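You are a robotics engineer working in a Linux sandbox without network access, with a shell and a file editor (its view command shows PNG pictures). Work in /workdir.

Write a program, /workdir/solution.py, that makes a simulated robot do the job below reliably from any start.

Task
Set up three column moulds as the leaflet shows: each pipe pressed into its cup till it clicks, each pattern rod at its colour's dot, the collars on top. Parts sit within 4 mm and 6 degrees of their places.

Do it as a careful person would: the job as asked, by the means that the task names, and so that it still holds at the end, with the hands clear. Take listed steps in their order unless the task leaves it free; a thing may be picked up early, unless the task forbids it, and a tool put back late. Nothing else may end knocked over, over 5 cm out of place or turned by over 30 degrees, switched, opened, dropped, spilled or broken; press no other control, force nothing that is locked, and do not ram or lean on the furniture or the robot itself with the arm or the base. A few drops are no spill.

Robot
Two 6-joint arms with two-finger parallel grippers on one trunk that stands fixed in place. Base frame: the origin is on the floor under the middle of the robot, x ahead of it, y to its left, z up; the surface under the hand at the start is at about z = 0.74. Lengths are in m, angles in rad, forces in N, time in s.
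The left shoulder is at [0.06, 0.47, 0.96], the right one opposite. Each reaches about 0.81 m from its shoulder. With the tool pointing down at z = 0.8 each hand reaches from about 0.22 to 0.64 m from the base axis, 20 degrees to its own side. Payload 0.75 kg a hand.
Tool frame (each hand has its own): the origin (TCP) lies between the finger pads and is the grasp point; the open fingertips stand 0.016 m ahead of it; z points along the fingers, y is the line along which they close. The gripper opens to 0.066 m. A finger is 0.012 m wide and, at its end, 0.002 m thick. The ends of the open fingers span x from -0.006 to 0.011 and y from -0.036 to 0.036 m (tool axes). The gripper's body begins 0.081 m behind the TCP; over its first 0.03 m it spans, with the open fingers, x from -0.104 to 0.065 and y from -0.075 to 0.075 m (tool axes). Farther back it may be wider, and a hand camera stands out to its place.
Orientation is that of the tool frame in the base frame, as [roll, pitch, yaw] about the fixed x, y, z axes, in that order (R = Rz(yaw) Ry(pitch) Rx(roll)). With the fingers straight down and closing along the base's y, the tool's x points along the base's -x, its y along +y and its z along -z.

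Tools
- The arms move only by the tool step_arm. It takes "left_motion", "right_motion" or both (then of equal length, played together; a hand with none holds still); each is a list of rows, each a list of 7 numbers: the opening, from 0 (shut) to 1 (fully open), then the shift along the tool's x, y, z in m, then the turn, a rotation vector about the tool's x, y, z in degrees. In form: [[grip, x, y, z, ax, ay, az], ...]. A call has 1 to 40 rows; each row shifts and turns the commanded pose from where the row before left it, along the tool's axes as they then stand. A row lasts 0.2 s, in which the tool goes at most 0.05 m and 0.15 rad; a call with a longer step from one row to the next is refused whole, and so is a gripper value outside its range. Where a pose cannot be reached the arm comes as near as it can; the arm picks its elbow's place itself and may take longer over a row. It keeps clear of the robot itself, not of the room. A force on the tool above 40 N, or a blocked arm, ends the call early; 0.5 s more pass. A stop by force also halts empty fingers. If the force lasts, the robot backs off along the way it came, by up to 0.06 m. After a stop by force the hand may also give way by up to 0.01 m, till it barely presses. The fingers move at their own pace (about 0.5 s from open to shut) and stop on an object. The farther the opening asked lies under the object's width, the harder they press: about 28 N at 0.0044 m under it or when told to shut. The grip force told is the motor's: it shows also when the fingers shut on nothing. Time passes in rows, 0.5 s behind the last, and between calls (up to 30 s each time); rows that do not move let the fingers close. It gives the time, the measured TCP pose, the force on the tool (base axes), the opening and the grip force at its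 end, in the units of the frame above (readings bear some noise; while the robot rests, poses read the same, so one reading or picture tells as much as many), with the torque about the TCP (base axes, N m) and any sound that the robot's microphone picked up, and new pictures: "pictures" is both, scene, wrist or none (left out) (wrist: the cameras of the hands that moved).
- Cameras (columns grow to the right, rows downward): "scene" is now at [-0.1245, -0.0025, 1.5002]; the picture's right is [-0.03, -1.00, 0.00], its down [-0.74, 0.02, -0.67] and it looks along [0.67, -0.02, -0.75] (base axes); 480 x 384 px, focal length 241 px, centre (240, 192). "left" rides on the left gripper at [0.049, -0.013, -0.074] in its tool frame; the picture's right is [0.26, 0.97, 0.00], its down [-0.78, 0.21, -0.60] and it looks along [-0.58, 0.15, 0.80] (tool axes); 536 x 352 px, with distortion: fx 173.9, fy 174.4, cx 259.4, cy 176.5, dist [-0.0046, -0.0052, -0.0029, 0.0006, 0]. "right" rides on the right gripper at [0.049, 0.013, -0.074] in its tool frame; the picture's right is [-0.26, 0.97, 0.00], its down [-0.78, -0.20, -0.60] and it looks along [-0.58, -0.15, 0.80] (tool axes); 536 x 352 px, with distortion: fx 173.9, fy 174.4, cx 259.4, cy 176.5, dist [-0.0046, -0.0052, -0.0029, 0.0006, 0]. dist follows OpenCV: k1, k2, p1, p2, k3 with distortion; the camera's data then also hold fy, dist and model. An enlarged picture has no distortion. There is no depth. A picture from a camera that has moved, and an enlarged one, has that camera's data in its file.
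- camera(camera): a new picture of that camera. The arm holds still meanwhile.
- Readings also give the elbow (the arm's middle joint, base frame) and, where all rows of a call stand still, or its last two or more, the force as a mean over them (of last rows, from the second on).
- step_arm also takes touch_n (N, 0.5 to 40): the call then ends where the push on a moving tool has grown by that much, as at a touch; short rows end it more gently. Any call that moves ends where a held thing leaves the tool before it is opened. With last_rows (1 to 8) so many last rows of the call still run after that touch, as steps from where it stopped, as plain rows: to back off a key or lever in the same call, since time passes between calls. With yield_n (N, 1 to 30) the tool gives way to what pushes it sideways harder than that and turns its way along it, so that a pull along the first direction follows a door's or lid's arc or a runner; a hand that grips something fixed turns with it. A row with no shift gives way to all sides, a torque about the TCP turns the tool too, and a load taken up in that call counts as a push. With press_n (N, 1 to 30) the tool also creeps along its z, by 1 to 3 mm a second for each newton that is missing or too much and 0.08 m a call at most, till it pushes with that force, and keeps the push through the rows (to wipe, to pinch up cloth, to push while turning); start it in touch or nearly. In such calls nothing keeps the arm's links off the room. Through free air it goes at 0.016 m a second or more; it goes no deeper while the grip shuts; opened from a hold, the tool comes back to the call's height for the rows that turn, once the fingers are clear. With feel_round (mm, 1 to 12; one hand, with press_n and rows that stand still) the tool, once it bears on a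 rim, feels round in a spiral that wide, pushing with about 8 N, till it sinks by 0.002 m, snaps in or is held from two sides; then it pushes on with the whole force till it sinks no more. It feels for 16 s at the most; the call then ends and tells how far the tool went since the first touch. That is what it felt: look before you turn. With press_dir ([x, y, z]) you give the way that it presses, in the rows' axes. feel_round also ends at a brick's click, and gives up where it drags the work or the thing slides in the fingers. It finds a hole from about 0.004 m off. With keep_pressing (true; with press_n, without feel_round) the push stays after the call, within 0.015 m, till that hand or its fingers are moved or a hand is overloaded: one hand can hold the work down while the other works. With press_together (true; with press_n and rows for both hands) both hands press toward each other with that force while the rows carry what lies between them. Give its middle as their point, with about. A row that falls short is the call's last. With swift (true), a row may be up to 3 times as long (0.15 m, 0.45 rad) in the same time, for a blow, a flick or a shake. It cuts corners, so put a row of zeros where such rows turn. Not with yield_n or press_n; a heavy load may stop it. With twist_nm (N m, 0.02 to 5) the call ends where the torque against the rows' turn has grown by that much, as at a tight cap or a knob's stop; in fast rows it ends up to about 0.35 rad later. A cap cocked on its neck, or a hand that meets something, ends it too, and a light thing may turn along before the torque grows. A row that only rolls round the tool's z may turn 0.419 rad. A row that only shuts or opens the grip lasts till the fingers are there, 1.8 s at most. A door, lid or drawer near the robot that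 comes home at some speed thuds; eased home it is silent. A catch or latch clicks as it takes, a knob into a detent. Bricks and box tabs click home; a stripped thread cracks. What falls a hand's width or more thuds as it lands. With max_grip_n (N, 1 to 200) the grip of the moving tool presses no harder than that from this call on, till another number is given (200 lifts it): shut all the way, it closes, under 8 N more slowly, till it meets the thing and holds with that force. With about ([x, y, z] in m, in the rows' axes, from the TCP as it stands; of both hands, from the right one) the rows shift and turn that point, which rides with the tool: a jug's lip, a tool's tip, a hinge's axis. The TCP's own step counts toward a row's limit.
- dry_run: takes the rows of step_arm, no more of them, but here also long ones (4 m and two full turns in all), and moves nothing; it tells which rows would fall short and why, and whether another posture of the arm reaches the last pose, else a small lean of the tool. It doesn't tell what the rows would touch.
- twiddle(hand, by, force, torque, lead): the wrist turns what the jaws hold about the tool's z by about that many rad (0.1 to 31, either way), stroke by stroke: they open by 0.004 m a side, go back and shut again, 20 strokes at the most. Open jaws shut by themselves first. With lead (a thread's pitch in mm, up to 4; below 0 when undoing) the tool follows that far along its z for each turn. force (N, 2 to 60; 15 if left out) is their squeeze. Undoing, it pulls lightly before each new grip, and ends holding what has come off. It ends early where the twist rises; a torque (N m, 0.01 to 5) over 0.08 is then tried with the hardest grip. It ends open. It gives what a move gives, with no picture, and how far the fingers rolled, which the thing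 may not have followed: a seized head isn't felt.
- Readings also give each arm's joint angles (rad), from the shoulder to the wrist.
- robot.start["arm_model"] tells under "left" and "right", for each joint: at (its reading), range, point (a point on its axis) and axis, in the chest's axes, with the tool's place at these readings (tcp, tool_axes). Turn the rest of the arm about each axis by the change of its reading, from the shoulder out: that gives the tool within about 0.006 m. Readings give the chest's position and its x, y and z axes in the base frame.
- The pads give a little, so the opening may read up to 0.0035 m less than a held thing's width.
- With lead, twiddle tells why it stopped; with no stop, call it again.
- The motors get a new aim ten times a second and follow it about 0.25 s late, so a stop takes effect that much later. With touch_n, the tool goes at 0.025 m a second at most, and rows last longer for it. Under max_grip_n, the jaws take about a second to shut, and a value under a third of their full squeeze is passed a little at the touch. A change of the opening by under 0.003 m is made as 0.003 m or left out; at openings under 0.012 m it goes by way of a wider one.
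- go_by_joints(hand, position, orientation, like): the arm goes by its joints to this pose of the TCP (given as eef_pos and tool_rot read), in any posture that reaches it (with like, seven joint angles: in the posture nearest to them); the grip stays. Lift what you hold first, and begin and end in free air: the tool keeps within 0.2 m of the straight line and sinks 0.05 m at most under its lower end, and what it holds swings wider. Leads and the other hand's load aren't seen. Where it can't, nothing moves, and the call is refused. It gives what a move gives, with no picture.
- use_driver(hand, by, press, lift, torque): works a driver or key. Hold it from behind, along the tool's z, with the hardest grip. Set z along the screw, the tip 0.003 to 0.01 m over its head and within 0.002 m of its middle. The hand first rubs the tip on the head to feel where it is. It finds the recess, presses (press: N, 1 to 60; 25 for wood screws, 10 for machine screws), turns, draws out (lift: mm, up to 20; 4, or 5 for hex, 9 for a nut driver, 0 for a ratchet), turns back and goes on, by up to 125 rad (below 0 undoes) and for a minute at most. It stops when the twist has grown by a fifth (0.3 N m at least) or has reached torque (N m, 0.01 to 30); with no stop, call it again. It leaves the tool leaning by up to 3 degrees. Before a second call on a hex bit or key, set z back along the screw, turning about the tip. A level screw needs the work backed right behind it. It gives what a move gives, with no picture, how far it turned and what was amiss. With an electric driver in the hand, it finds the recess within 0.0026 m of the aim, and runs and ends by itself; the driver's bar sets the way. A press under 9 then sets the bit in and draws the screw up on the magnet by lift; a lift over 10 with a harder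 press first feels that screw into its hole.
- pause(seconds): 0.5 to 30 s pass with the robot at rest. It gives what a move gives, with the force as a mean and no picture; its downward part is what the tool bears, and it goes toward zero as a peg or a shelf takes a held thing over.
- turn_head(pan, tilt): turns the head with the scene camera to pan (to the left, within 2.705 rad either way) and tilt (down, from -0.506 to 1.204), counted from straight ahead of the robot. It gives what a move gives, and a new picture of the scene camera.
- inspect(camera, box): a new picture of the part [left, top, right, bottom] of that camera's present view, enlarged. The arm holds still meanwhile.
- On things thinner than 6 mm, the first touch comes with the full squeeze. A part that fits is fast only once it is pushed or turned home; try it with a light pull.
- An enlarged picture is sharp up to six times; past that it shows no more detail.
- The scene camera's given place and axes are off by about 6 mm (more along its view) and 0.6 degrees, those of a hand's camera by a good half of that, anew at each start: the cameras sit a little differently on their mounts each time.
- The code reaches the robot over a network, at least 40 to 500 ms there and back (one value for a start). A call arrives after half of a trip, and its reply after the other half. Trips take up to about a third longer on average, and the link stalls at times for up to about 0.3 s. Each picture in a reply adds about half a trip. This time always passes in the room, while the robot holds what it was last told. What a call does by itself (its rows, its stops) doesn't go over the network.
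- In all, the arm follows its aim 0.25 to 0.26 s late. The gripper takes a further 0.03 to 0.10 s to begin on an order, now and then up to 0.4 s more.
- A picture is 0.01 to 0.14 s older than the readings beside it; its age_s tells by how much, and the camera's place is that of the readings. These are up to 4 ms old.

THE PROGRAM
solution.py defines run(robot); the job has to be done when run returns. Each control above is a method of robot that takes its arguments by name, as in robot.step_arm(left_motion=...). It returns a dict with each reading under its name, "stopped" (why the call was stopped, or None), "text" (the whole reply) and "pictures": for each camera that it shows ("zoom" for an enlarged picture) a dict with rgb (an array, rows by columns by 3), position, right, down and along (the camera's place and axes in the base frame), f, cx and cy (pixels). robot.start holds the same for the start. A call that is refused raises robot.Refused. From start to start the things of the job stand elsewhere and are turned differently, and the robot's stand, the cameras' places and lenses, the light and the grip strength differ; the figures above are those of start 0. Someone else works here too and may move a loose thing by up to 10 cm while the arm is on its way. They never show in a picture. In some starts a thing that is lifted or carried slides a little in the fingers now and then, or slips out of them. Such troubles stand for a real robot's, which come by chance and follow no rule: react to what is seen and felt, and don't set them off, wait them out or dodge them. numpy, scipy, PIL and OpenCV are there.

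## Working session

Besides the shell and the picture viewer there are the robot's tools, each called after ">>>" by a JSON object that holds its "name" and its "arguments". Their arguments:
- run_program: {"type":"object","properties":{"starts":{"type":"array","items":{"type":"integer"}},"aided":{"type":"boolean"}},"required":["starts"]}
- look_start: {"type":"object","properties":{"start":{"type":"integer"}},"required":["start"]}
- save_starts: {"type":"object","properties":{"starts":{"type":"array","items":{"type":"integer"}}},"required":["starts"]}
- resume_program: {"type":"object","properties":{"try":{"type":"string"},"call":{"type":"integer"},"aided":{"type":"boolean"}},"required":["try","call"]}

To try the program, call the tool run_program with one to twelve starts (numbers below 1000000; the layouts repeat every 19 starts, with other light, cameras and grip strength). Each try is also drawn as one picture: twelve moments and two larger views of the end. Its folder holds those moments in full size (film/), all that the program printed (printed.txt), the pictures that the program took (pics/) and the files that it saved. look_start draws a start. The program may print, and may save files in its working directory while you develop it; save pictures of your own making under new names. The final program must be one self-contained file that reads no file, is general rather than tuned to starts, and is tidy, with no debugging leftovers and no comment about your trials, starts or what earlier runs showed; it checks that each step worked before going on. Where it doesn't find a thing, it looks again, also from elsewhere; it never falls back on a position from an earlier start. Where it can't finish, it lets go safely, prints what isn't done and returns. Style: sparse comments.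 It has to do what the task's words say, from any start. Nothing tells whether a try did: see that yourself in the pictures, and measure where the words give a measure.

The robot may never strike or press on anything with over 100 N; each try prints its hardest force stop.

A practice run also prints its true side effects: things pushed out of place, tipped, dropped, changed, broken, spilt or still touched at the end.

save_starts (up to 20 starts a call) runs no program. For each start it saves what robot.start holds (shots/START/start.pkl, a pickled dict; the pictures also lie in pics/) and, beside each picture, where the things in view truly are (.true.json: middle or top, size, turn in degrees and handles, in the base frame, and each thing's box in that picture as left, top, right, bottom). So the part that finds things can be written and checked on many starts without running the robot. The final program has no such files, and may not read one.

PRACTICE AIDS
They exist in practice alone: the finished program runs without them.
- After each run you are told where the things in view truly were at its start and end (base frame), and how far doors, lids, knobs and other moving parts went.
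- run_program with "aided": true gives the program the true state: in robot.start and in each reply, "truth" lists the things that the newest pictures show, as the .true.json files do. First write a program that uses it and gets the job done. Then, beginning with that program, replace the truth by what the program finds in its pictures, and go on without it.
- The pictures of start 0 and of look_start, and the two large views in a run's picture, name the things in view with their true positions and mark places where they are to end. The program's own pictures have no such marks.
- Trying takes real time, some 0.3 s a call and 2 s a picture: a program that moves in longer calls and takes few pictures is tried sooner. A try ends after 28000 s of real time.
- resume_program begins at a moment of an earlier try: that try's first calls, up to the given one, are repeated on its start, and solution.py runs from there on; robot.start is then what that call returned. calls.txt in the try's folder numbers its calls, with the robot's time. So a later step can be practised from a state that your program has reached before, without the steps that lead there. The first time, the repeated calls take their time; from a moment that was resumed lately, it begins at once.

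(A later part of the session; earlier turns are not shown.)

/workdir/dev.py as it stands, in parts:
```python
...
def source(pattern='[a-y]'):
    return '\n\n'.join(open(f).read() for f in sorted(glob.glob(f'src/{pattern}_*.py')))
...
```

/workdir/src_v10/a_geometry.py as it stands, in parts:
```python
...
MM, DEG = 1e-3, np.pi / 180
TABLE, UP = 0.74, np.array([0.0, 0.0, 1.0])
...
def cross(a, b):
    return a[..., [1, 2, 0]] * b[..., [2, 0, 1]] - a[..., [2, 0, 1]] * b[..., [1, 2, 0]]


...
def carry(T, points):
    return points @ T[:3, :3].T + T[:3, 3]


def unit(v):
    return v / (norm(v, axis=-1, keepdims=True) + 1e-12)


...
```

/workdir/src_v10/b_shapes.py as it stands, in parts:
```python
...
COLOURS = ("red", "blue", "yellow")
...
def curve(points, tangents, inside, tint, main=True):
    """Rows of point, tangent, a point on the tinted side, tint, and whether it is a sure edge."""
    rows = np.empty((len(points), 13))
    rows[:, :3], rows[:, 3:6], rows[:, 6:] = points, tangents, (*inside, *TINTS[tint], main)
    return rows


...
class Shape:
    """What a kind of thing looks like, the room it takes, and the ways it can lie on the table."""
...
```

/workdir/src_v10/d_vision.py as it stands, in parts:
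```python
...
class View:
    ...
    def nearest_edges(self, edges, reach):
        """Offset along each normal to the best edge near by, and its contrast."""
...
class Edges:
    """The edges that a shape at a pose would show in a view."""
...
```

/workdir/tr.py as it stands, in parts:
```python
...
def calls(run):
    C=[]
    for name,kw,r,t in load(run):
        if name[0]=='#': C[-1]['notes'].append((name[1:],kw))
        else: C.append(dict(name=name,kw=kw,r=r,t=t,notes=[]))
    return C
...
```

```bash
cd /workdir; cat ed.py tr.py t_ent.py dev.py; ls runs; ls runs/010*; ls shots/0 shots/0/pics
```

```text
def sub(fn,a,b):
    import glob
    fn=glob.glob(f'/workdir/src/{fn}_*.py')[0] if len(fn)==1 else fn
    s=open(fn).read(); assert s.count(a)==1,(fn,a,s.count(a)); open(fn,'w').write(s.replace(a,b))
def between(fn,a,b,new):
    import glob
    fn=glob.glob(f'/workdir/src/{fn}_*.py')[0] if len(fn)==1 else fn
    s=open(fn).read(); assert s.count(a)==1,(fn,a,s.count(a)); i=s.index(a); j=s.index(b,i+1) if b else len(s); open(fn,'w').write(s[:i]+new+s[j:])
"""tr.py RUN [from to] : timeline;  tr.py RUN p N N N : overlays of the pictures of calls N"""
from dev import *
import sys
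exec(source('a'))
NAMES=['B','rr','rb','ry','k0','k1','k2','c0','c1','c2','p0','p1','p2']
def calls(run):
    C=[]
    for name,kw,r,t in load(run):
        if name[0]=='#': C[-1]['notes'].append((name[1:],kw))
        else: C.append(dict(name=name,kw=kw,r=r,t=t,notes=[]))
    return C
def f(v,n=1): return '('+' '.join('%.*f'%(n,x) for x in v)+')'
def describe(k,end):
    rel=inv(end['board'])@(end['all'][k['i']] if 'all' in end else k['pose']); p=rel[:3,3]/MM; p[0]-=8
    if abs(p[0])<40 and abs(p[1])<125: p[1]=(p[1]+44)%88-44
    return '%s%s q%.2f s%.2f !%.1f %s tilt%s'%(NAMES[k['i']],{True:'+',False:'X',None:'?'}[k['r']],k['q'],k['share'],k['surprise'],f(p),f(rel[:2,2]/DEG))+(' hold%s%s'%(f(k['held'][:3,3]/MM),f([np.degrees(np.arctan2(k['held'][0,2],-k['held'][2,2])),k['held'][1,2]/DEG])) if k['held'] is not None else '')
def picture(c,scale=1.5,text=''):
    p=list(c['r']['pictures'].values())[0]; im=cv2.resize(p['rgb'],None,fx=scale,fy=scale,interpolation=cv2.INTER_CUBIC)
    last={k['i']:k for n,k in c['notes'] if n=='track' and tuple(k['size'])==p['rgb'].shape[1::-1]}
    for k in last.values():
        for u,o in zip(k['uv'],k['found']): cv2.circle(im,tuple(((u+.5)*scale*16-8).astype(int)),13,((0,255,0) if k['r'] else (255,255,0)) if o else (255,0,255),-1,cv2.LINE_AA,4)
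    cv2.putText(im,text,(4,16),0,0.6,(255,255,0),1,cv2.LINE_AA); return im
if __name__=='__main__':
  C=calls(sys.argv[1])
  if len(sys.argv)>2 and sys.argv[2] in 'pP':
    N=[int(a) for a in sys.argv[3:]]
    if sys.argv[2]=='P':
        for c in C: c['notes']=[]
    tile([picture(C[n],1.5 if len(N)>2 else 2,str(n)) for n in N],2 if len(N)<7 else 3)
  else:
    a,b=(int(sys.argv[2]),int(sys.argv[3])) if len(sys.argv)>3 else (0,9999)
    for n,c in list(enumerate(C))[a:b+1]:
        r=c['r']; s=''
        if isinstance(r,str): print(n,c['name'],'REFUSED',r); continue
        if c['name']=='step_arm':
            h='left' if 'left_motion' in c['kw'] else 'right'; F=[k for m,k in c['notes'] if m=='follow']
            s='%s rows%d op%.1f F%s'%(h[0],len(c['kw'][h+'_motion']),r[h+'_opening']/MM,f(r[h+'_contact_force'],0))
            for k in F: s+=' %s move%s miss%s'%('>'.join(x for x in k['stack'][-2:] if x[0]!='_'),f((k['Twant']-k['T0'])[:3,3]/MM),f((k['T']-k['Twant'])[:3,3]/MM))+(' f%d'%-k['k']['force'][2] if 'force' in k['k'] else '')
            if r['stopped']: s+=' STOP '+r['stopped'][:60]
            for line in r['text'].split('\n'):
                if 'heard' in line: s+=' ['+line[:100]+']'
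        elif c['name'] in('camera','inspect'):
            T=[k for m,k in c['notes'] if m=='track']; last={k['i']:k for k in T}
            if not T: continue
            key=[k for k in last.values() if k['held'] is not None]
            if not key and 'pick' in T[0]['stack'] or 'release' in T[0]['stack'] or not key and 'fit' in T[0]['stack']: key=[k for k in T if k['i']][:1]
            s='   '+c['name'][0]+' '+' '.join(NAMES[i]+{True:'+',False:'X',None:'?'}[k['r']] for i,k in last.items() if k['r'] is False or i==0)+' | '+'; '.join(describe(k,T[-1]) for k in key)
        else: s=c['name']
        print(n,s)
from tr import *
TK={'c':'end cup','p':'mould pipe','k':'pouring collar','rr':'red pattern rod','rb':'blue pattern rod','ry':'yellow pattern rod'}
for run in sys.argv[1:]:
    C=calls(run); line=''; cur=None
    for n,c in enumerate(C[:-2]):
        F=[k for m,k in c['notes'] if m=='follow']
        if not F or 'fit' not in F[0]['stack'] or 'force' in F[0]['k'] or 'release' in F[0]['stack']: continue
        T=[k for m,k in C[n+1]['notes']+C[n+2]['notes'] if m=='track']; H=[k for k in T if k['held'] is not None]
        if not H: continue
        i=H[-1]['i']; rel=inv(T[-1]['board'])@T[-1]['all'][i]; p=rel[:3,3]/MM; p[0]-=8; p[1]=(p[1]+44)%88-44
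        if i!=cur: print(line); line='%d %s:'%(n,NAMES[i]); cur=i
        line+=' %s%.1f@%.0f'%({'bring':'B','line_up':'n' if F[0]['stack'][-1]=='nudge' else 'g','fit':'D'}[F[0]['stack'][-2]],norm(p[:2]),p[2])+('' if all(k['r'] for k in H) else '?' if H[0]['r'] else '!')
    print(line)
import pickle, glob, cv2, numpy as np, os
np.set_printoptions(precision=2, suppress=True, linewidth=170)
def load(run):
    L = []
    if not os.path.isdir(run): run = sorted(glob.glob(f'runs/{run}*'))[0]
    with open(run + '/log.pkl', 'rb') as f:
        while True:
            try: name, kw, r, t = pickle.load(f)
            except EOFError: break
            if isinstance(r, dict):
                for p in r['pictures'].values(): p['rgb'] = cv2.imdecode(p['rgb'], cv2.IMREAD_COLOR)
            L.append((name, kw, r, t))
    return L
def source(pattern='[a-y]'):
    return '\n\n'.join(open(f).read() for f in sorted(glob.glob(f'src/{pattern}_*.py')))
def tile(ims, cols, out='m.png'):
    h = max(i.shape[0] for i in ims); w = max(i.shape[1] for i in ims)
    W = np.zeros((h * ((len(ims) + cols - 1) // cols), w * cols, 3), 'u1')
    for k, i in enumerate(ims): W[k // cols * h:k // cols * h + i.shape[0], k % cols * w:k % cols * w + i.shape[1]] = i
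    cv2.imwrite(out, W[..., ::-1])
002_start1
003_start0
004_start0
005_start1
005_start2
006_start0
007_start0
007_start1
007_start2
007_start3
007_start4
007_start5
007_start6
007_start7
007_start8
007_start9
008_start10
008_start11
008_start12
008_start13
008_start14
008_start15
008_start16
008_start17
008_start18
009_start3
009_start6
010_start3
010_start6
runs/010_start3:
calls.txt
film
film.png
log.pkl
pics
printed.txt
solution.py

runs/010_start6:
calls.txt
film
film.png
log.pkl
pics
printed.txt
solution.py
shots/0:
pics
start.pkl

shots/0/pics:
000_left.json
000_left.png
000_left.true.json
000_right.json
000_right.png
000_right.true.json
000_scene.json
000_scene.png
000_scene.true.json
```

View /workdir/start0/pics/000_scene.png

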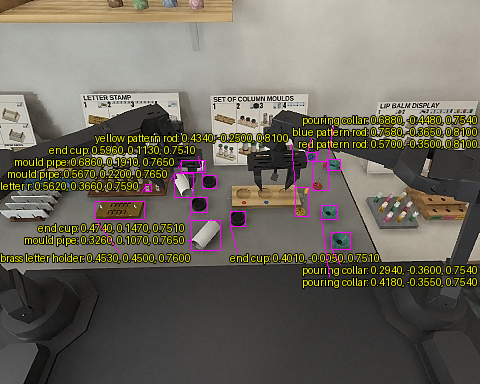

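View /workdir/runs/010_start3/film.png

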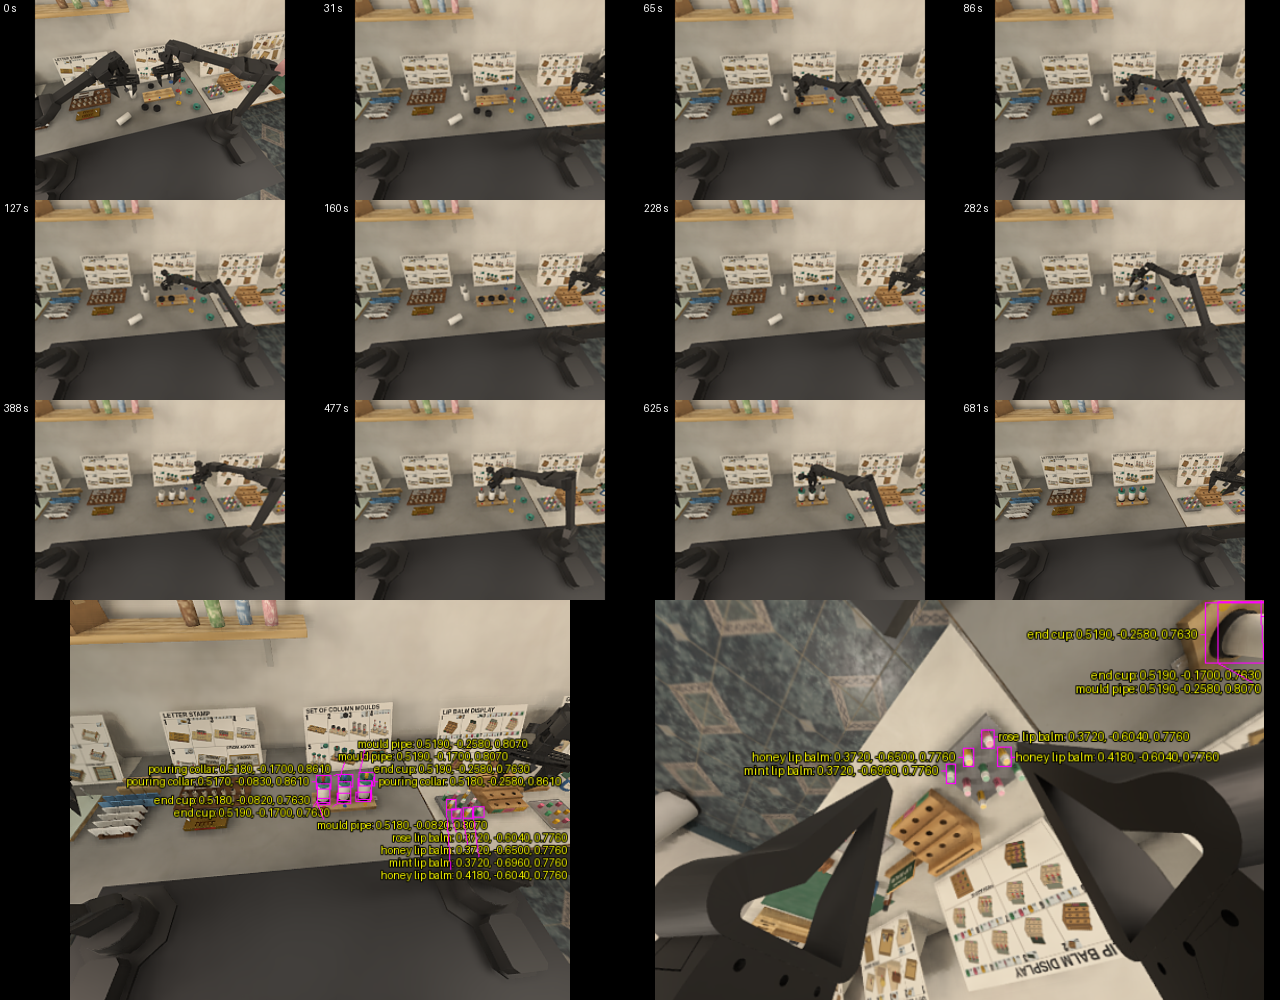

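```bash
cd /workdir; export OMP_NUM_THREADS=1; python3 t_ent.py 010_start3 010_start6; cat runs/010_start3/printed.txt | head; tail -3 runs/010_start3/calls.txt; cat shots/0/pics/000_scene.true.json | head -c 1500
```

```text
27 c2: B5.7@33 g3.5@25 g1.3@24 n1.9@23 n1.2@23 n0.6@24 D0.9@11?
64 c0: B2.3@39 g1.0@21 n0.9@20 g1.5@23 n1.5@24 n1.3@25 g1.6@20 g1.3@20 g1.3@23 D3.0@16 g2.1@24 n2.3@27 g2.4@21 n0.0@20 g0.6@22 D1.0@11
126 c1: B2.2@40 g1.2@21 n0.7@21 n0.9@21 n0.8@20 g3.6@25 g1.2@23 n1.0@24 D1.0@12
168 p1: B2.8@51 g1.0@36 g1.1@40 n0.7@41 g1.9@38 n0.5@35 g2.6@41 g1.8@35 g2.5@43 D1.0@22? D2.0@17?
239 p0: B3.3@54 g1.4@37 D0.8@24! D1.3@17!
310 p2: B2.0@56 g0.5@38 n0.5@37 n0.8@36 g1.2@39 n4.4@43 g4.1@37 g3.5@37 n2.8@37 D2.8@26 D1.5@16
381 rr: B6.5@148 g1.9@123 g1.4@123 g1.7@123 g5.1@119 g4.9@119 g1.9@118 n3.7@117
441 rb: B0.2@137 g1.8@117 g1.3@121 n1.8@125 g1.4@117 g2.0@119 n1.3@119 D1.1@105
497 ry: B5.4@145 g1.6@113 g0.5@118 n2.5@120 n1.5@122 g1.3@117 g1.6@121 n3.2@122 g1.9@115
567 k2: B4.8@172? g3.9@159? g4.0@156? g1.6@160? g0.8@124 g1.2@120 n1.8@121 n0.9@120 D1.4@106
608 k1: B2.6@178 g2.5@161 n2.5@161 n3.0@160 g3.0@117 g1.8@119 D0.7@107
645 k0: B3.9@175 g4.2@159 g1.4@119 n1.2@119 n1.3@118 n0.4@116 g2.3@122 g1.8@122 g1.2@119 D1.4@108

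29 c0: B0.6@38 g1.3@23 n1.9@20 g2.7@26 g2.1@21 n0.6@21 D0.7@11
68 c1: B0.5@38 g1.3@22 n0.7@21 n0.7@20 g0.8@26 g1.5@22 n2.5@19 g5.0@28 g2.3@20 D0.4@11
117 c2: B2.1@40 g0.8@22 n0.8@22 n1.6@20 g1.1@25 g0.8@22 D0.8@11
157 p0: B2.2@53? g1.0@37? n1.6@34 g6.1@43 g2.7@35? g2.7@37 n2.9@37 n1.4@38 D2.7@26! D1.7@18!
253 p1: B3.1@54 g1.9@38 n2.1@37 n0.6@36 g1.2@40 n0.8@41 g1.7@39 n1.4@39 D1.8@24 D1.8@16
359 p2: B3.7@52 g0.9@38 n0.6@37 n0.4@36 g0.4@41 g2.0@40 n0.4@39 D0.9@24 D0.6@16
422 rr: B2.5@142 g1.1@115 g1.7@121 n1.3@122 g2.2@118 n2.2@117 g1.3@121 n1.1@122 g0.6@119
482 rb: B3.9@130 g2.5@119 n1.0@118
526 ry: B4.1@142 g2.0@114 g2.9@120 n2.1@122 g2.6@120
580 k2: B2.0@175 g2.2@157 g2.2@160 g1.5@118 n1.0@117 g0.4@120 n1.5@121 n0.6@121 n0.9@122 g3.2@117 g0.9@120 D1.2@107
630 k1: B2.1@169? g4.1@158 n2.1@157 g2.9@160? g3.3@120 n0.5@117 g3.5@121 n1.6@122 g2.2@119 n1.5@118 D2.0@106
677 k0: B2.3@175 g4.1@158 n2.7@155 g4.4@162 g4.6@161 n3.5@160 g4.4@118 n1.6@117 g3.7@120 n1.8@120 D2.2@108
setback: a collar is not where it was
677 675.9 s step_arm
678 676.0 s camera
679 680.5 s step_arm
{"time_s": 0.0, "things": [{"name": "end cup", "centre": [0.401, -0.005, 0.751], "size": [0.058, 0.058, 0.022], "yaw": -88.0, "tilt": 0, "foot_top_z": [0.74, 0.762], "box": [230, 211, 245, 226]}, {"name": "red pattern rod", "centre": [0.57, -0.35, 0.81], "size": [0.042, 0.042, 0.14], "yaw": 99.0, "tilt": 0, "foot_top_z": [0.74, 0.88], "box": [312, 161, 328, 190]}, {"name": "pouring collar", "centre": [0.294, -0.36, 0.754], "size": [0.058, 0.058, 0.028], "yaw": -47.0, "tilt": 0, "foot_top_z": [0.74, 0.768], "box": [331, 232, 350, 249]}, {"name": "end cup", "centre": [0.474, 0.147, 0.751], "size": [0.058, 0.058, 0.022], "yaw": 0.0, "tilt": 0, "foot_top_z": [0.74, 0.762], "box": [191, 197, 207, 212]}, {"name": "blue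 pattern rod", "centre": [0.758, -0.365, 0.81], "size": [0.042, 0.042, 0.14], "yaw": 6.0, "tilt": 0, "foot_top_z": [0.74, 0.88], "box": [307, 152, 316, 161]}, {"name": "pouring collar", "centre": [0.418, -0.355, 0.754], "size": [0.058, 0.058, 0.028], "yaw": 41.0, "tilt": 0, "foot_top_z": [0.74, 0.768], "box": [321, 205, 337, 219]}, {"name": "end cup", "centre": [0.596, 0.113, 0.751], "size": [0.058, 0.058, 0.022], "yaw": 149.0, "tilt": 0, "foot_top_z": [0.74, 0.762], "box": [202, 175, 216, 188]}, {"name": "yellow pattern rod", "centre": [0.434, -0.25, 0.81], "size": [0.042, 0.042, 0.14], "yaw": -38.0, "tilt": 0, "foot_top_z": [0.74, 0.88], "box": [295, 187, 309, 216]}, {"name": "pouring collar", "centre": [0.688, -0.448, 0.754], "size": [0.058, 0.058, 0.028], "yaw": 1
```

```bash
cd /workdir; export OMP_NUM_THREADS=1; python3 tr.py 010_start3 368 425 | cut -c1-210
```

```text
368    c B+ | p2+ q1.00 s0.75 !0.6 (1.0 0.0 15.2) tilt(0.1 0.2)
369 r rows8 op36.3 F(3 1 -1) pick>travel move(-1.6 -102.7 28.8) miss(-0.5 0.4 -7.0)
370    c B? | rr+ q0.99 s1.00 !0.7 (4.4 -187.6 -0.9) tilt(0.0 0.0)
371 r rows3 op36.3 F(0 1 2) pick>glide move(1.8 -0.1 -19.8) miss(-0.5 1.2 4.7)
372    c B? | rr+ q1.00 s1.00 !0.5 (4.4 -187.6 -0.9) tilt(0.0 0.0)
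373 r rows2 op36.3 F(1 0 1) pick>glide move(0.2 -1.0 -5.1) miss(0.3 -0.4 0.0)
374    c B? | rr+ q1.00 s1.00 !1.2 (4.4 -187.6 -0.9) tilt(0.0 0.0)
375    c B? | rr+ q1.00 s1.00 !0.4 (4.4 -187.6 -0.9) tilt(0.0 0.0)
376 r rows4 op36.3 F(0 1 1) pick>glide move(-0.3 -0.4 -26.7) miss(-0.2 -0.1 0.6)
377    c B? | rr+ q1.00 s1.00 !0.6 (4.4 -187.6 -0.9) tilt(0.0 0.0)
378 r rows3 op12.5 F(-0 1 3)
379 r rows5 op12.5 F(0 -1 -2) pick>glide move(0.1 -0.0 30.0) miss(0.7 -1.5 0.9)
380    c B? | rr+ q1.00 s0.79 !0.9 (4.4 -190.8 30.9) tilt(0.5 0.3) hold(46.4 0.7 128.9)(-20.3 -0.3)
381 r rows14 op12.5 F(4 3 1) bring>travel move(-2.8 277.1 106.8) miss(-3.1 2.5 6.9)
382    c B? | rr+ q1.00 s0.79 !0.6 (-5.3 4.9 145.9) tilt(-0.6 0.2) hold(46.7 0.7 128.6)(-20.4 -0.3)
383    i B+ | rr+ q1.00 s0.79 !3.0 (-5.0 4.1 148.2) tilt(-0.3 0.1) hold(46.8 0.6 127.9)(-20.7 -0.3)
384 r rows4 op12.5 F(3 4 4) line_up>glide move(7.4 -5.1 -29.3) miss(0.6 -0.9 1.2)
385    c B? p1X | rr+ q1.00 s0.79 !1.5 (0.4 -1.1 120.9) tilt(0.0 0.2) hold(47.7 0.6 127.6)(-21.1 -0.2)
386    i B+ | rr+ q1.00 s0.79 !3.3 (0.7 -1.8 122.6) tilt(0.0 0.1) hold(47.8 0.4 127.2)(-21.2 -0.2)
387 r rows2 op12.5 F(-4 -3 6) line_up>glide move(0.0 1.3 -3.1) miss(0.8 -0.4 3.8)
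388    c B? p1X | rr+ q0.98 s0.79 !2.2 (0.1 -0.5 122.9) tilt(0.2 0.2) hold(48.9 0.3 126.9)(-21.8 -0.1)
389    i B+ | rr+ q1.00 s0.79 !3.0 (0.3 -1.4 123.1) tilt(0.3 0.3) hold(49.2 0.2 126.5)(-21.9 -0.1)
390 r rows2 op12.5 F(3 2 5) line_up>glide move(-0.1 0.3 -3.7) miss(0.9 0.2 2.5)
391    c B? | rr+ q1.00 s0.79 !2.9 (0.8 -0.3 122.6) tilt(0.4 0.5) hold(50.8 0.1 126.0)(-22.7 -0.0)
392    i B+ | rr+ q1.00 s0.79 !1.8 (1.4 -1.0 122.5) tilt(0.3 0.5) hold(50.8 0.0 125.9)(-22.7 0.0)
393 r rows2 op12.5 F(4 2 4) line_up>glide move(-1.1 -0.5 -3.4) miss(1.1 0.0 3.6)
394    c B? | rr+ q1.00 s0.79 !2.5 (4.8 -1.9 119.5) tilt(-0.0 0.3) hold(52.1 -0.1 125.5)(-23.3 0.1)
395    i B+ | rr+ q1.00 s0.80 !0.9 (4.8 -1.7 119.2) tilt(-0.1 0.4) hold(52.0 -0.1 125.5)(-23.3 0.2)
396 r rows2 op12.5 F(6 3 3) line_up>glide move(-3.9 0.5 0.2) miss(2.0 -0.6 0.1)
397    c B? | rr+ q0.98 s0.79 !0.9 (4.7 -1.9 118.9) tilt(-0.3 -0.0) hold(52.3 -0.2 125.4)(-23.4 0.2)
398    i B+ | rr+ q1.00 s0.80 !1.3 (4.6 -1.6 118.5) tilt(-0.4 0.1) hold(52.2 -0.2 125.5)(-23.3 0.3)
399 r rows2 op12.5 F(5 4 3) line_up>glide move(-3.2 1.3 1.0) miss(0.6 -2.7 -1.8)
400    c B? | rr+ q0.98 s0.66 !0.7 (0.2 -1.9 117.2) tilt(0.1 0.1) hold(52.3 -0.3 125.6)(-23.3 0.3)
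401    i B+ | rr+ q1.00 s0.80 !2.1 (0.3 -1.9 118.2) tilt(0.0 0.0) hold(52.1 -0.4 125.4)(-23.3 0.3)
402 r rows2 op12.5 F(0 0 -1) line_up>nudge move(-0.2 1.0 0.2) miss(-3.4 1.6 -1.6)
403    c B? | rr+ q1.00 s0.46 !0.6 (-3.9 -0.2 116.1) tilt(0.5 0.1) hold(52.3 -0.4 125.3)(-23.3 0.3)
404    i B+ | rr+ q1.00 s0.41 !2.0 (-3.7 -0.2 116.9) tilt(0.4 0.0) hold(52.2 -0.5 125.1)(-23.3 0.3)
405 r rows2 op12.5 F(-4 -3 -1) line_up>glide move(2.6 0.0 2.6) miss(-0.1 1.0 -6.2)
406    c B? | rb+ q0.98 s0.54 !0.7 (135.5 -163.4 -1.2) tilt(0.1 0.2)
407    i B+ | c0? q0.16 s0.31 !0.1 (0.7 0.8 10.7) tilt(0.1 -0.0)
408 r rows3 op12.5 F(4 2 0) fit>glide move(0.0 -0.0 -5.8) miss(0.7 -0.4 1.7)
409    c B? | rb+ q1.00 s0.51 !1.4 (135.5 -163.4 -1.2) tilt(0.1 0.2)
410    i B+ | c0? q0.19 s0.31 !0.1 (0.7 0.8 10.7) tilt(0.1 -0.0)
411 r rows7 op12.5 F(3 4 -0) fit>glide move(-0.8 -1.5 -34.8) miss(0.2 0.6 2.6)
412    c B? | rb+ q0.96 s0.32 !0.2 (135.5 -163.4 -1.2) tilt(0.1 0.2)
413    i B+ | c0? q0.16 s0.31 !0.1 (0.7 0.8 10.7) tilt(0.1 -0.0)
414 r rows7 op12.5 F(0 1 1) fit>glide move(-0.6 0.2 -34.8) miss(0.0 0.4 -1.9)
415    c B? | p0+ q1.00 s0.42 !4.7 (0.9 -0.3 4.7) tilt(0.3 0.0)
416    i B+ | c0? q0.12 s0.31 !0.1 (0.7 0.8 10.7) tilt(0.1 -0.0)
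417 r rows4 op12.5 F(1 0 2) fit>glide move(-0.3 -0.8 -17.5) miss(0.1 0.2 -2.2)
418    c B? p1X | c2+ q0.78 s0.29 !1.7 (0.4 -0.2 10.6) tilt(0.1 0.1)
419    i B+ | c0? q0.19 s0.31 !0.1 (0.7 0.8 10.7) tilt(0.1 -0.0)
420 r rows3 op35.5 F(-2 -1 -0)
421    c B? | rr+ q0.94 s0.21 !1.2 (1.2 0.1 13.5) tilt(0.5 0.7)
422 r rows7 op35.5 F(0 0 -2) release>glide move(0.1 -0.4 57.9) miss(-1.6 0.4 -0.5)
423    c B? | rr+ q1.00 s0.21 !0.7 (1.1 0.1 13.5) tilt(0.3 0.6)
424 r rows10 op35.5 F(-5 -0 -1) pick>travel move(138.9 -249.3 -14.4) miss(2.2 -3.4 -1.2)
425    c  | rb+ q1.00 s0.95 !0.5 (135.4 -163.4 -1.1) tilt(0.1 0.2)
```

```bash
cd /workdir; export OMP_NUM_THREADS=1; python3 tr.py 010_start3 p 377 380 385 386 415 416 421 423 306
```

```text
(no output)
```

View /workdir/m.png

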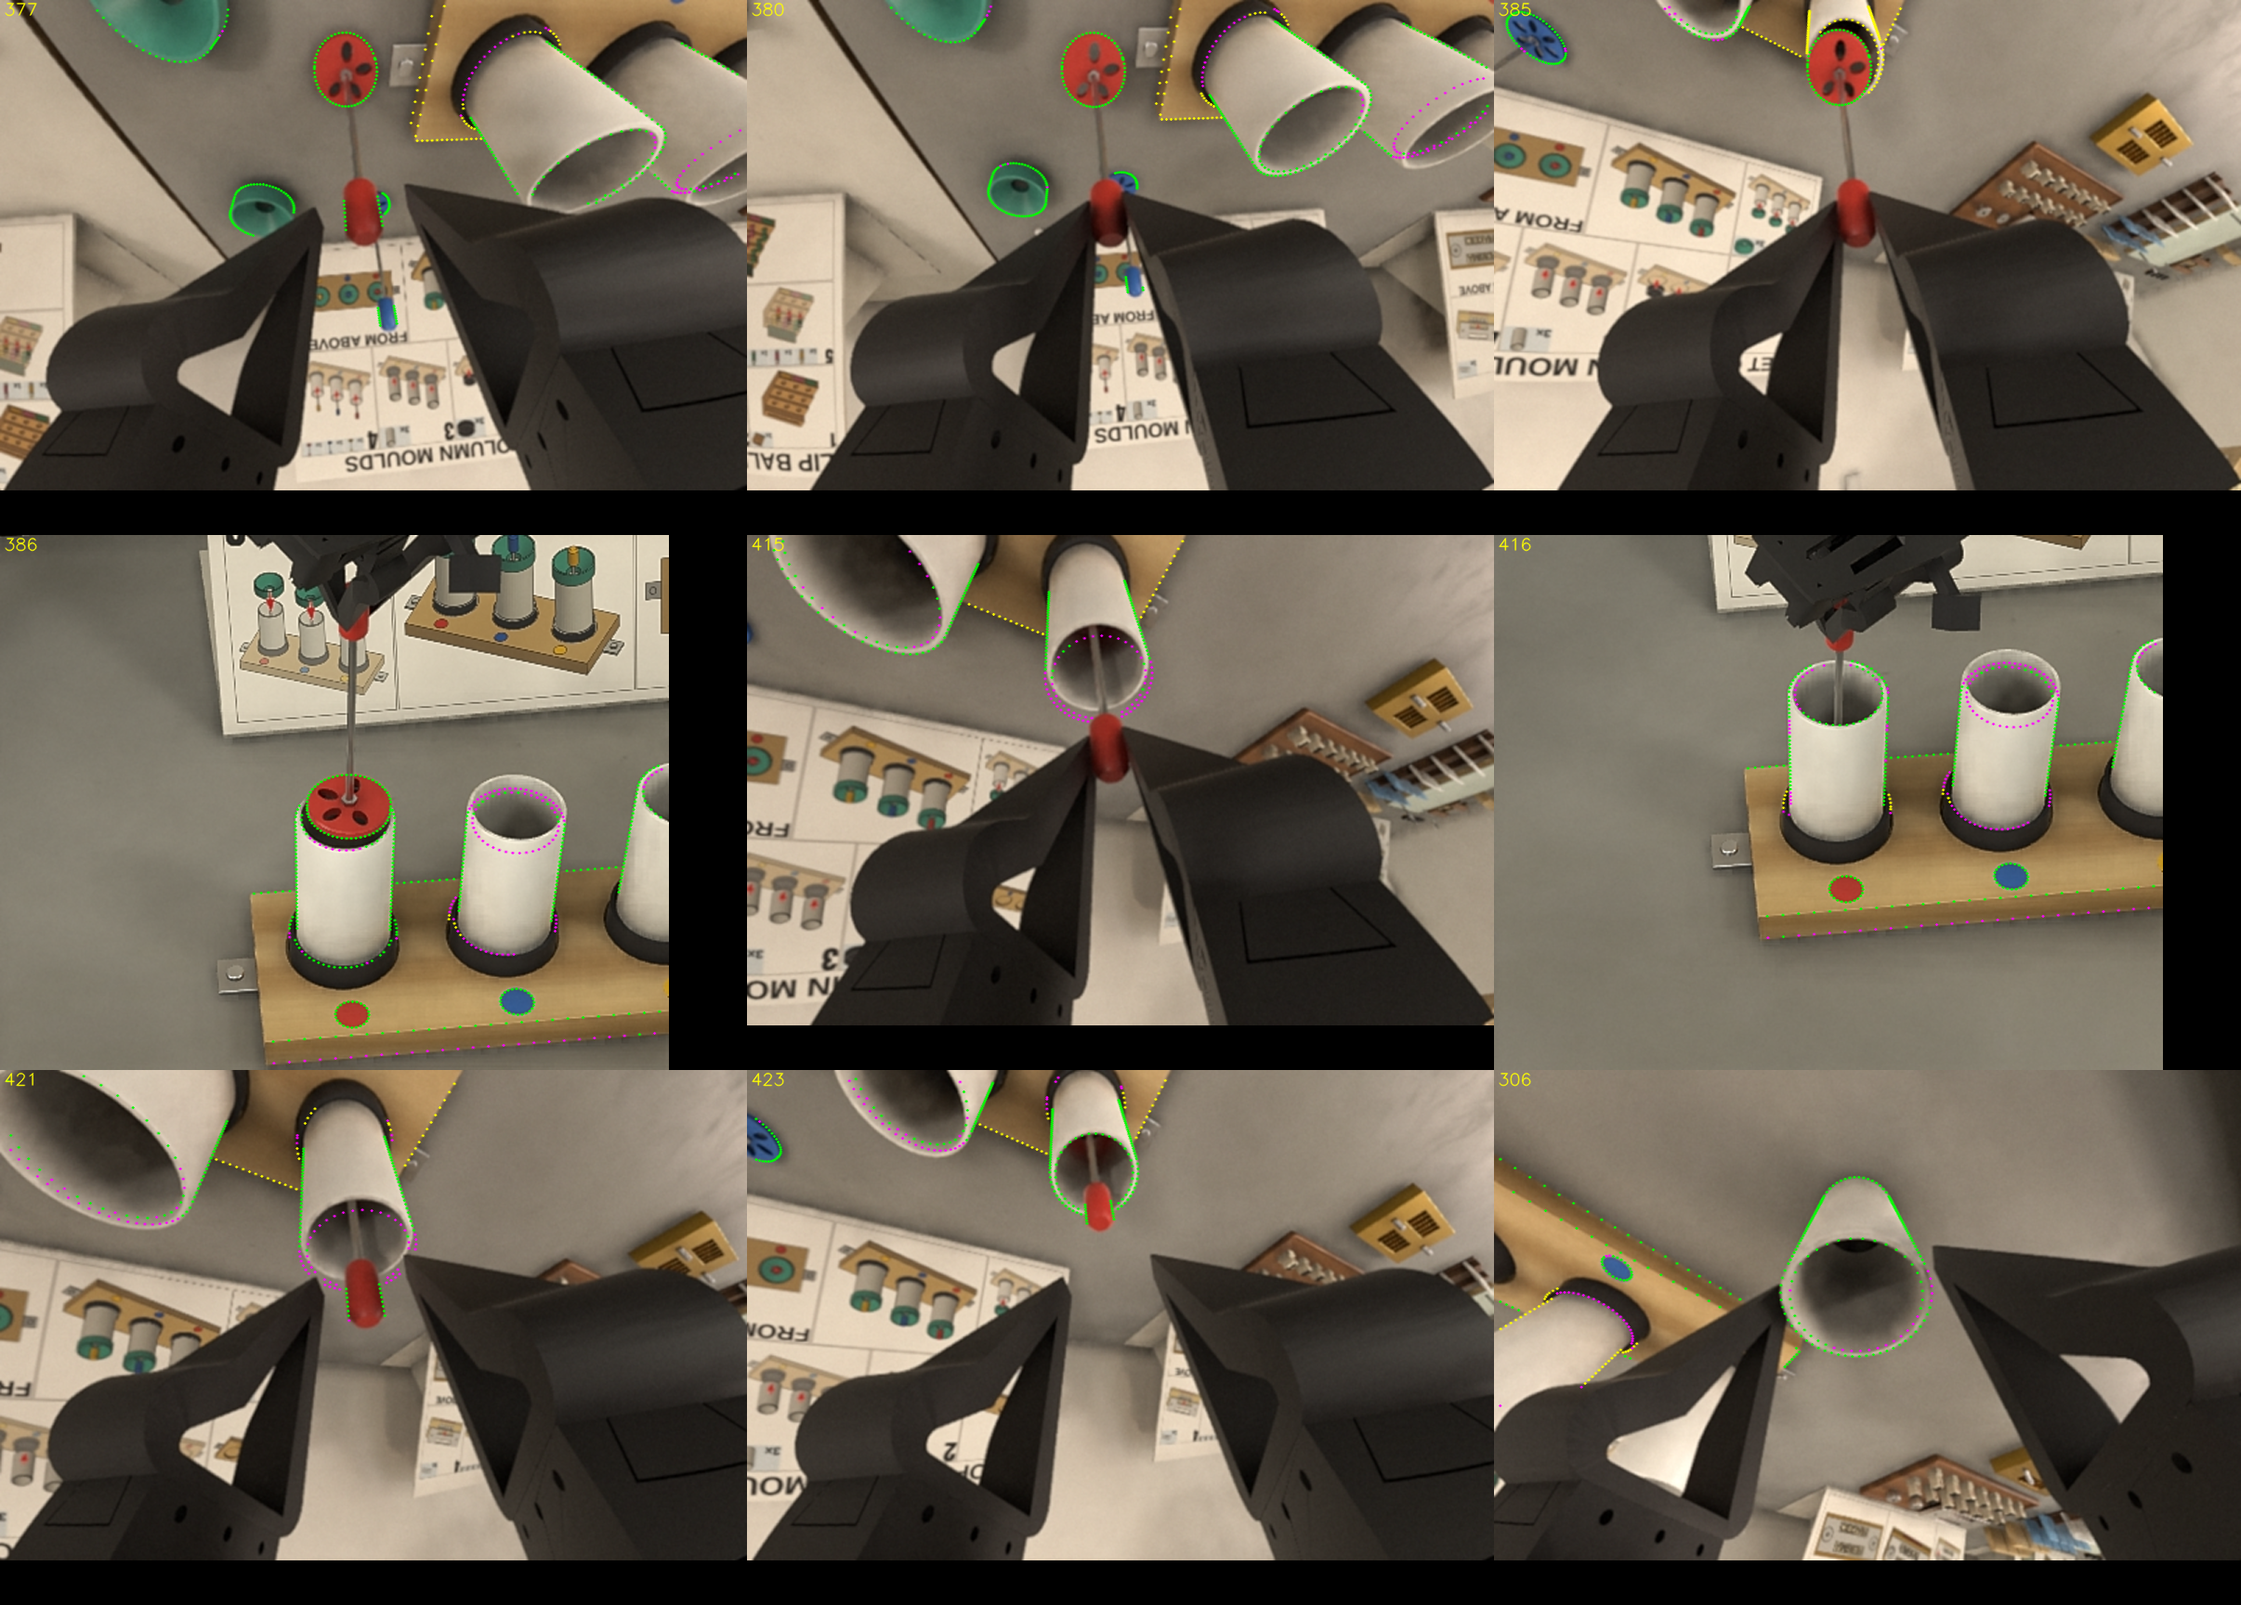

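```bash
cd /workdir; export OMP_NUM_THREADS=1; cat > t.py <<'E'
from tr import *
exec(source('[a-e]'))
def ball(eye, radius, z, count, tint, sense):
    centre = np.array([0, 0, z]); sight = unit(centre - eye)
    along = unit(sense * UP - sight * (sense * sight[2])); across = cross(sight, along)
    a = ((np.arange(count) + 0.5) / count - 0.5)[:, None] * np.pi
    return curve(centre + radius * (np.cos(a) * along + np.sin(a) * across), np.cos(a) * across - np.sin(a) * along, centre, tint)
R=[]
for run in ('010_start3','010_start6'):
  C=calls(run)
  for n,c in enumerate(C):
    if c['name']!='camera': continue
    for m,k in c['notes']:
        if m=='track' and 1<=k['i']<=3 and k['r'] and k['share']>0.95 and k['slot'] is None and norm(k['cam'][:3,3]-carry(k['pose'],.13*UP))<0.16:
            class Cam: pose=k['cam']
            v=View(list(c['r']['pictures'].values())[0],Cam); out=[]
            for z,s in ((122*MM,-1),(133*MM,1)):
                sh=Shape('k','red',lambda eye:[ball(eye,6.9*MM,z,9,COLOURS[k['i']-1],s)],[],np.eye(3),[])
                e=Edges(v,sh,k['pose']); off,con=v.nearest_edges(e,5); out+=list(off/e.scale/MM)
            R.append(out)
R=np.array(R); print(len(R)); print(np.median(R,0)); print(np.percentile(R,80,0)-np.percentile(R,20,0))
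E
python3 t.py
```

```text
40
[-0.11  0.59  1.62  1.88  1.53  2.08  1.5   0.59  0.03  0.22  0.49  0.36  0.37  0.37  0.31  0.27  0.37  0.13]
[0.18 0.42 0.96 2.35 2.26 2.03 0.98 0.28 0.23 0.28 0.34 0.39 0.81 0.99 0.86 0.88 1.04 0.25]
```

```bash
cd /workdir; export OMP_NUM_THREADS=1; sed -i 's/((122\*MM,-1),(133\*MM,1))/((119*MM,-1),(133.3*MM,1))/; s/6.9\*MM,z/7*MM,z/' t.py; python3 t.py; python3 tr.py 010_start3 196 216 | cut -c1-230;  python3 tr.py 010_start3 242 268 | cut -c1-230
```

```text
40
[-0.22  0.25  0.7   1.04  1.19  1.1   0.84  0.41 -0.06  0.1   0.28  0.12  0.01  0.06 -0.01 -0.01  0.14  0.01]
[0.2  0.34 0.37 0.43 0.43 0.44 0.39 0.38 0.22 0.32 0.34 0.4  0.77 0.92 0.74 0.85 1.08 0.22]
196    c B+ | p1+ q0.77 s0.67 !0.6 (0.2 -1.0 21.9) tilt(-0.2 -0.1) hold(38.2 0.1 50.3)(-40.0 -0.2)
197    i B+ | p1? q1.00 s0.17 !0.7 (0.2 -1.0 21.9) tilt(-0.2 -0.1) hold(38.2 0.1 50.3)(-40.0 -0.2)
198 l rows3 op48.8 F(0 0 5) fit>glide move(0.4 1.0 -8.3) miss(0.9 -0.6 3.1)
199    c B+ | p1+ q0.76 s0.64 !0.9 (1.4 -1.5 17.3) tilt(-0.4 0.4) hold(38.5 0.2 50.1)(-40.2 -0.2)
200    i B+ | p1? q1.00 s0.18 !1.0 (1.4 -1.5 17.3) tilt(-0.4 0.4) hold(38.5 0.2 50.1)(-40.2 -0.2)
201 l rows2 op48.8 F(-0 -0 11) fit move(0.0 0.0 -0.0) miss(0.8 -0.2 -0.4) f4
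202    c B+ | p1+ q0.80 s0.64 !1.4 (2.2 -1.7 17.1) tilt(-0.6 0.4) hold(38.9 0.1 49.8)(-40.7 -0.2)
203    i B+ | p1? q1.00 s0.18 !1.4 (2.2 -1.7 17.1) tilt(-0.6 0.4) hold(38.9 0.2 49.8)(-40.7 -0.2)
204 l rows2 op48.8 F(-1 3 14) fit move(0.0 0.0 -0.0) miss(0.5 -0.1 0.1) f8
205    c B+ | p1+ q0.78 s0.64 !1.6 (2.4 -1.6 16.8) tilt(-0.6 0.1) hold(39.3 0.1 49.4)(-41.3 -0.2)
206    i B+ | p1? q1.00 s0.18 !1.6 (2.4 -1.6 16.8) tilt(-0.6 0.1) hold(39.3 0.1 49.4)(-41.3 -0.2)
207 l rows2 op48.8 F(-0 0 17) fit move(0.0 0.0 0.0) miss(-0.5 -0.5 -0.8) f12
208    c B+ | p1+ q0.74 s0.64 !2.0 (2.3 -1.2 16.5) tilt(-0.5 -0.5) hold(39.8 0.1 48.8)(-42.0 -0.2)
209    i B+ | p1? q1.00 s0.19 !1.3 (2.3 -1.2 16.5) tilt(-0.5 -0.5) hold(39.8 0.1 48.8)(-42.0 -0.2)
210 l rows2 op48.8 F(-4 4 22) fit move(0.0 -0.0 -0.0) miss(-0.3 0.7 -1.6) f16 [heard: snap]
211    c B+ | p1+ q0.71 s0.63 !1.1 (2.0 -0.3 15.6) tilt(-0.5 -0.7) hold(39.8 0.1 48.6)(-42.1 -0.2)
212    i B+ | p1? q1.00 s0.17 !0.5 (2.0 -0.3 15.6) tilt(-0.5 -0.7) hold(39.8 0.1 48.6)(-42.1 -0.2)
213 l rows2 op48.8 F(1 -1 23) fit move(0.0 0.0 -0.0) miss(0.1 0.6 -1.0) f20
214    c B+ | p1+ q0.65 s0.62 !1.0 (2.0 0.4 14.6) tilt(-0.6 -0.8) hold(39.8 0.1 48.7)(-41.9 -0.1)
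215    i B+ | p1? q1.00 s0.16 !1.2 (2.0 0.4 14.6) tilt(-0.6 -0.8) hold(39.8 0.1 48.7)(-41.9 -0.1)
216 l rows2 op48.6 F(1 -3 28) fit move(0.0 0.0 -0.0) miss(-0.3 0.8 -4.4) f25
242 r rows3 op48.6 F(1 0 1) line_up>glide move(-1.4 1.8 -15.1) miss(0.1 -0.1 -1.3)
243    c B+ p2X | p0+ q0.61 s0.94 !0.7 (1.2 0.8 37.5) tilt(0.2 -0.1) hold(44.5 -0.1 43.6)(-50.4 -0.2)
244    i B+ | p0+ q0.96 s0.87 !1.2 (1.2 0.7 37.5) tilt(0.1 0.1) hold(44.6 -0.1 43.5)(-50.6 -0.1)
245 r rows4 op48.6 F(-2 -1 0) fit>glide move(0.0 -0.0 -11.9) miss(-1.3 0.6 -1.3)
246    c p0X B+ p2X | p0X q0.49 s0.69 !0.6 (0.3 0.8 24.7) tilt(0.3 0.2) hold(44.6 -0.1 43.5)(-50.6 -0.1)
247    i B+ | p0+ q0.96 s0.60 !1.3 (0.2 0.7 24.4) tilt(0.3 0.2) hold(44.7 -0.1 43.5)(-50.6 -0.1)
248 r rows3 op48.6 F(-1 -3 4) fit>glide move(0.3 -0.0 -10.9) miss(-0.0 0.4 3.8)
249    c p0X B+ p2X | p0X q0.42 s0.64 !0.7 (0.5 1.3 17.2) tilt(-0.0 -0.0) hold(44.7 -0.1 43.5)(-50.6 -0.1)
250    i B+ | p0+ q0.96 s0.56 !0.9 (0.4 1.3 17.0) tilt(-0.0 0.0) hold(44.8 -0.1 43.6)(-50.7 -0.1)
251 r rows2 op48.6 F(1 -1 8) fit move(-0.0 0.0 0.0) miss(-0.5 -0.1 -0.5) f4
252    c p0X B+ p2X | p0X q0.47 s0.64 !0.8 (0.4 1.2 17.1) tilt(-0.0 0.0) hold(44.8 -0.1 43.6)(-50.7 -0.1)
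253    i B+ | p0+ q0.97 s0.56 !0.9 (0.4 1.3 16.9) tilt(-0.0 0.0) hold(44.9 -0.1 43.6)(-50.7 -0.1)
254 r rows2 op48.6 F(2 0 13) fit move(-0.0 0.0 -0.0) miss(0.2 0.0 -0.1) f8
255    c p0X B+ p2X | p0X q0.42 s0.64 !0.8 (0.3 1.3 16.6) tilt(-0.2 -0.0) hold(44.9 -0.1 43.6)(-50.7 -0.1)
256    i B+ | p0+ q0.93 s0.57 !0.4 (0.3 1.3 16.5) tilt(-0.2 0.0) hold(44.9 -0.1 43.7)(-50.7 -0.1)
257 r rows2 op48.6 F(-1 -1 18) fit move(-0.0 0.0 0.0) miss(-0.4 0.3 0.4) f12
258    c p0X B+ p2X | p0X q0.41 s0.64 !0.8 (0.3 1.2 16.6) tilt(-0.4 0.2) hold(44.9 -0.1 43.7)(-50.7 -0.1)
259    i B+ | p0+ q0.94 s0.56 !0.7 (0.3 1.1 16.5) tilt(-0.4 0.3) hold(45.0 -0.1 43.7)(-50.8 -0.1)
260 r rows2 op48.6 F(0 0 24) fit move(-0.0 0.0 0.0) miss(0.6 -0.7 -0.6) f16 [heard: snap]
261    c p0X B+ p2X | p0X q0.41 s0.63 !0.8 (0.6 0.1 15.5) tilt(-0.8 0.7) hold(45.0 -0.1 43.7)(-50.8 -0.1)
262    i B+ | p0+ q0.94 s0.55 !1.2 (0.4 0.5 15.4) tilt(-0.6 0.4) hold(44.8 -0.1 44.0)(-50.4 -0.0)
263 r rows2 op48.6 F(-2 -0 29) fit move(0.0 0.0 0.0) miss(-0.4 -0.1 -0.4) f20
264    c p0X B+ p2X | p0X q0.42 s0.62 !0.9 (1.0 -0.6 15.1) tilt(-1.2 1.1) hold(44.8 -0.1 44.0)(-50.4 -0.0)
265    i B+ | p0+ q0.93 s0.55 !2.6 (0.7 0.0 15.2) tilt(-0.8 0.4) hold(44.3 -0.1 44.5)(-49.6 -0.1)
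266 r rows2 op48.4 F(4 4 31) fit move(-0.0 0.0 0.0) miss(-0.3 -0.8 -5.2) f25
267    c p0X B+ | p0X q0.44 s0.59 !0.9 (1.7 -2.4 9.8) tilt(-1.9 2.0) hold(44.3 -0.1 44.5)(-49.6 -0.1)
268    i B+ p0X | p0X q0.48 s0.52 !2.2 (1.7 -2.4 9.8) tilt(-1.9 2.0) hold(44.3 -0.1 44.5)(-49.6 -0.1)
```

```bash
cd /workdir; export OMP_NUM_THREADS=1; python3 tr.py 010_start3 p 243 249 250 199; python3 - <<'E'
from tr import *
for run in ('010_start3','010_start6'):
    C=calls(run)
    print([round(c['r'][h+'_gripper_force'],1) for c in C if c['name']=='step_arm' for h in ('left','right') if h+'_motion' in c['kw'] and c['r'][h+'_gripper_force']>1][::15])
E
```

```text
[32.8, 32.9, 33.2, 32.9, 32.6, 33.4, 32.9, 33.6, 32.5, 33.3, 32.5, 33.3, 32.2]
[32.4, 32.7, 33.2, 32.6, 32.9, 32.1, 33.3, 32.6, 33.0, 32.9, 32.5, 32.8, 33.3]
```

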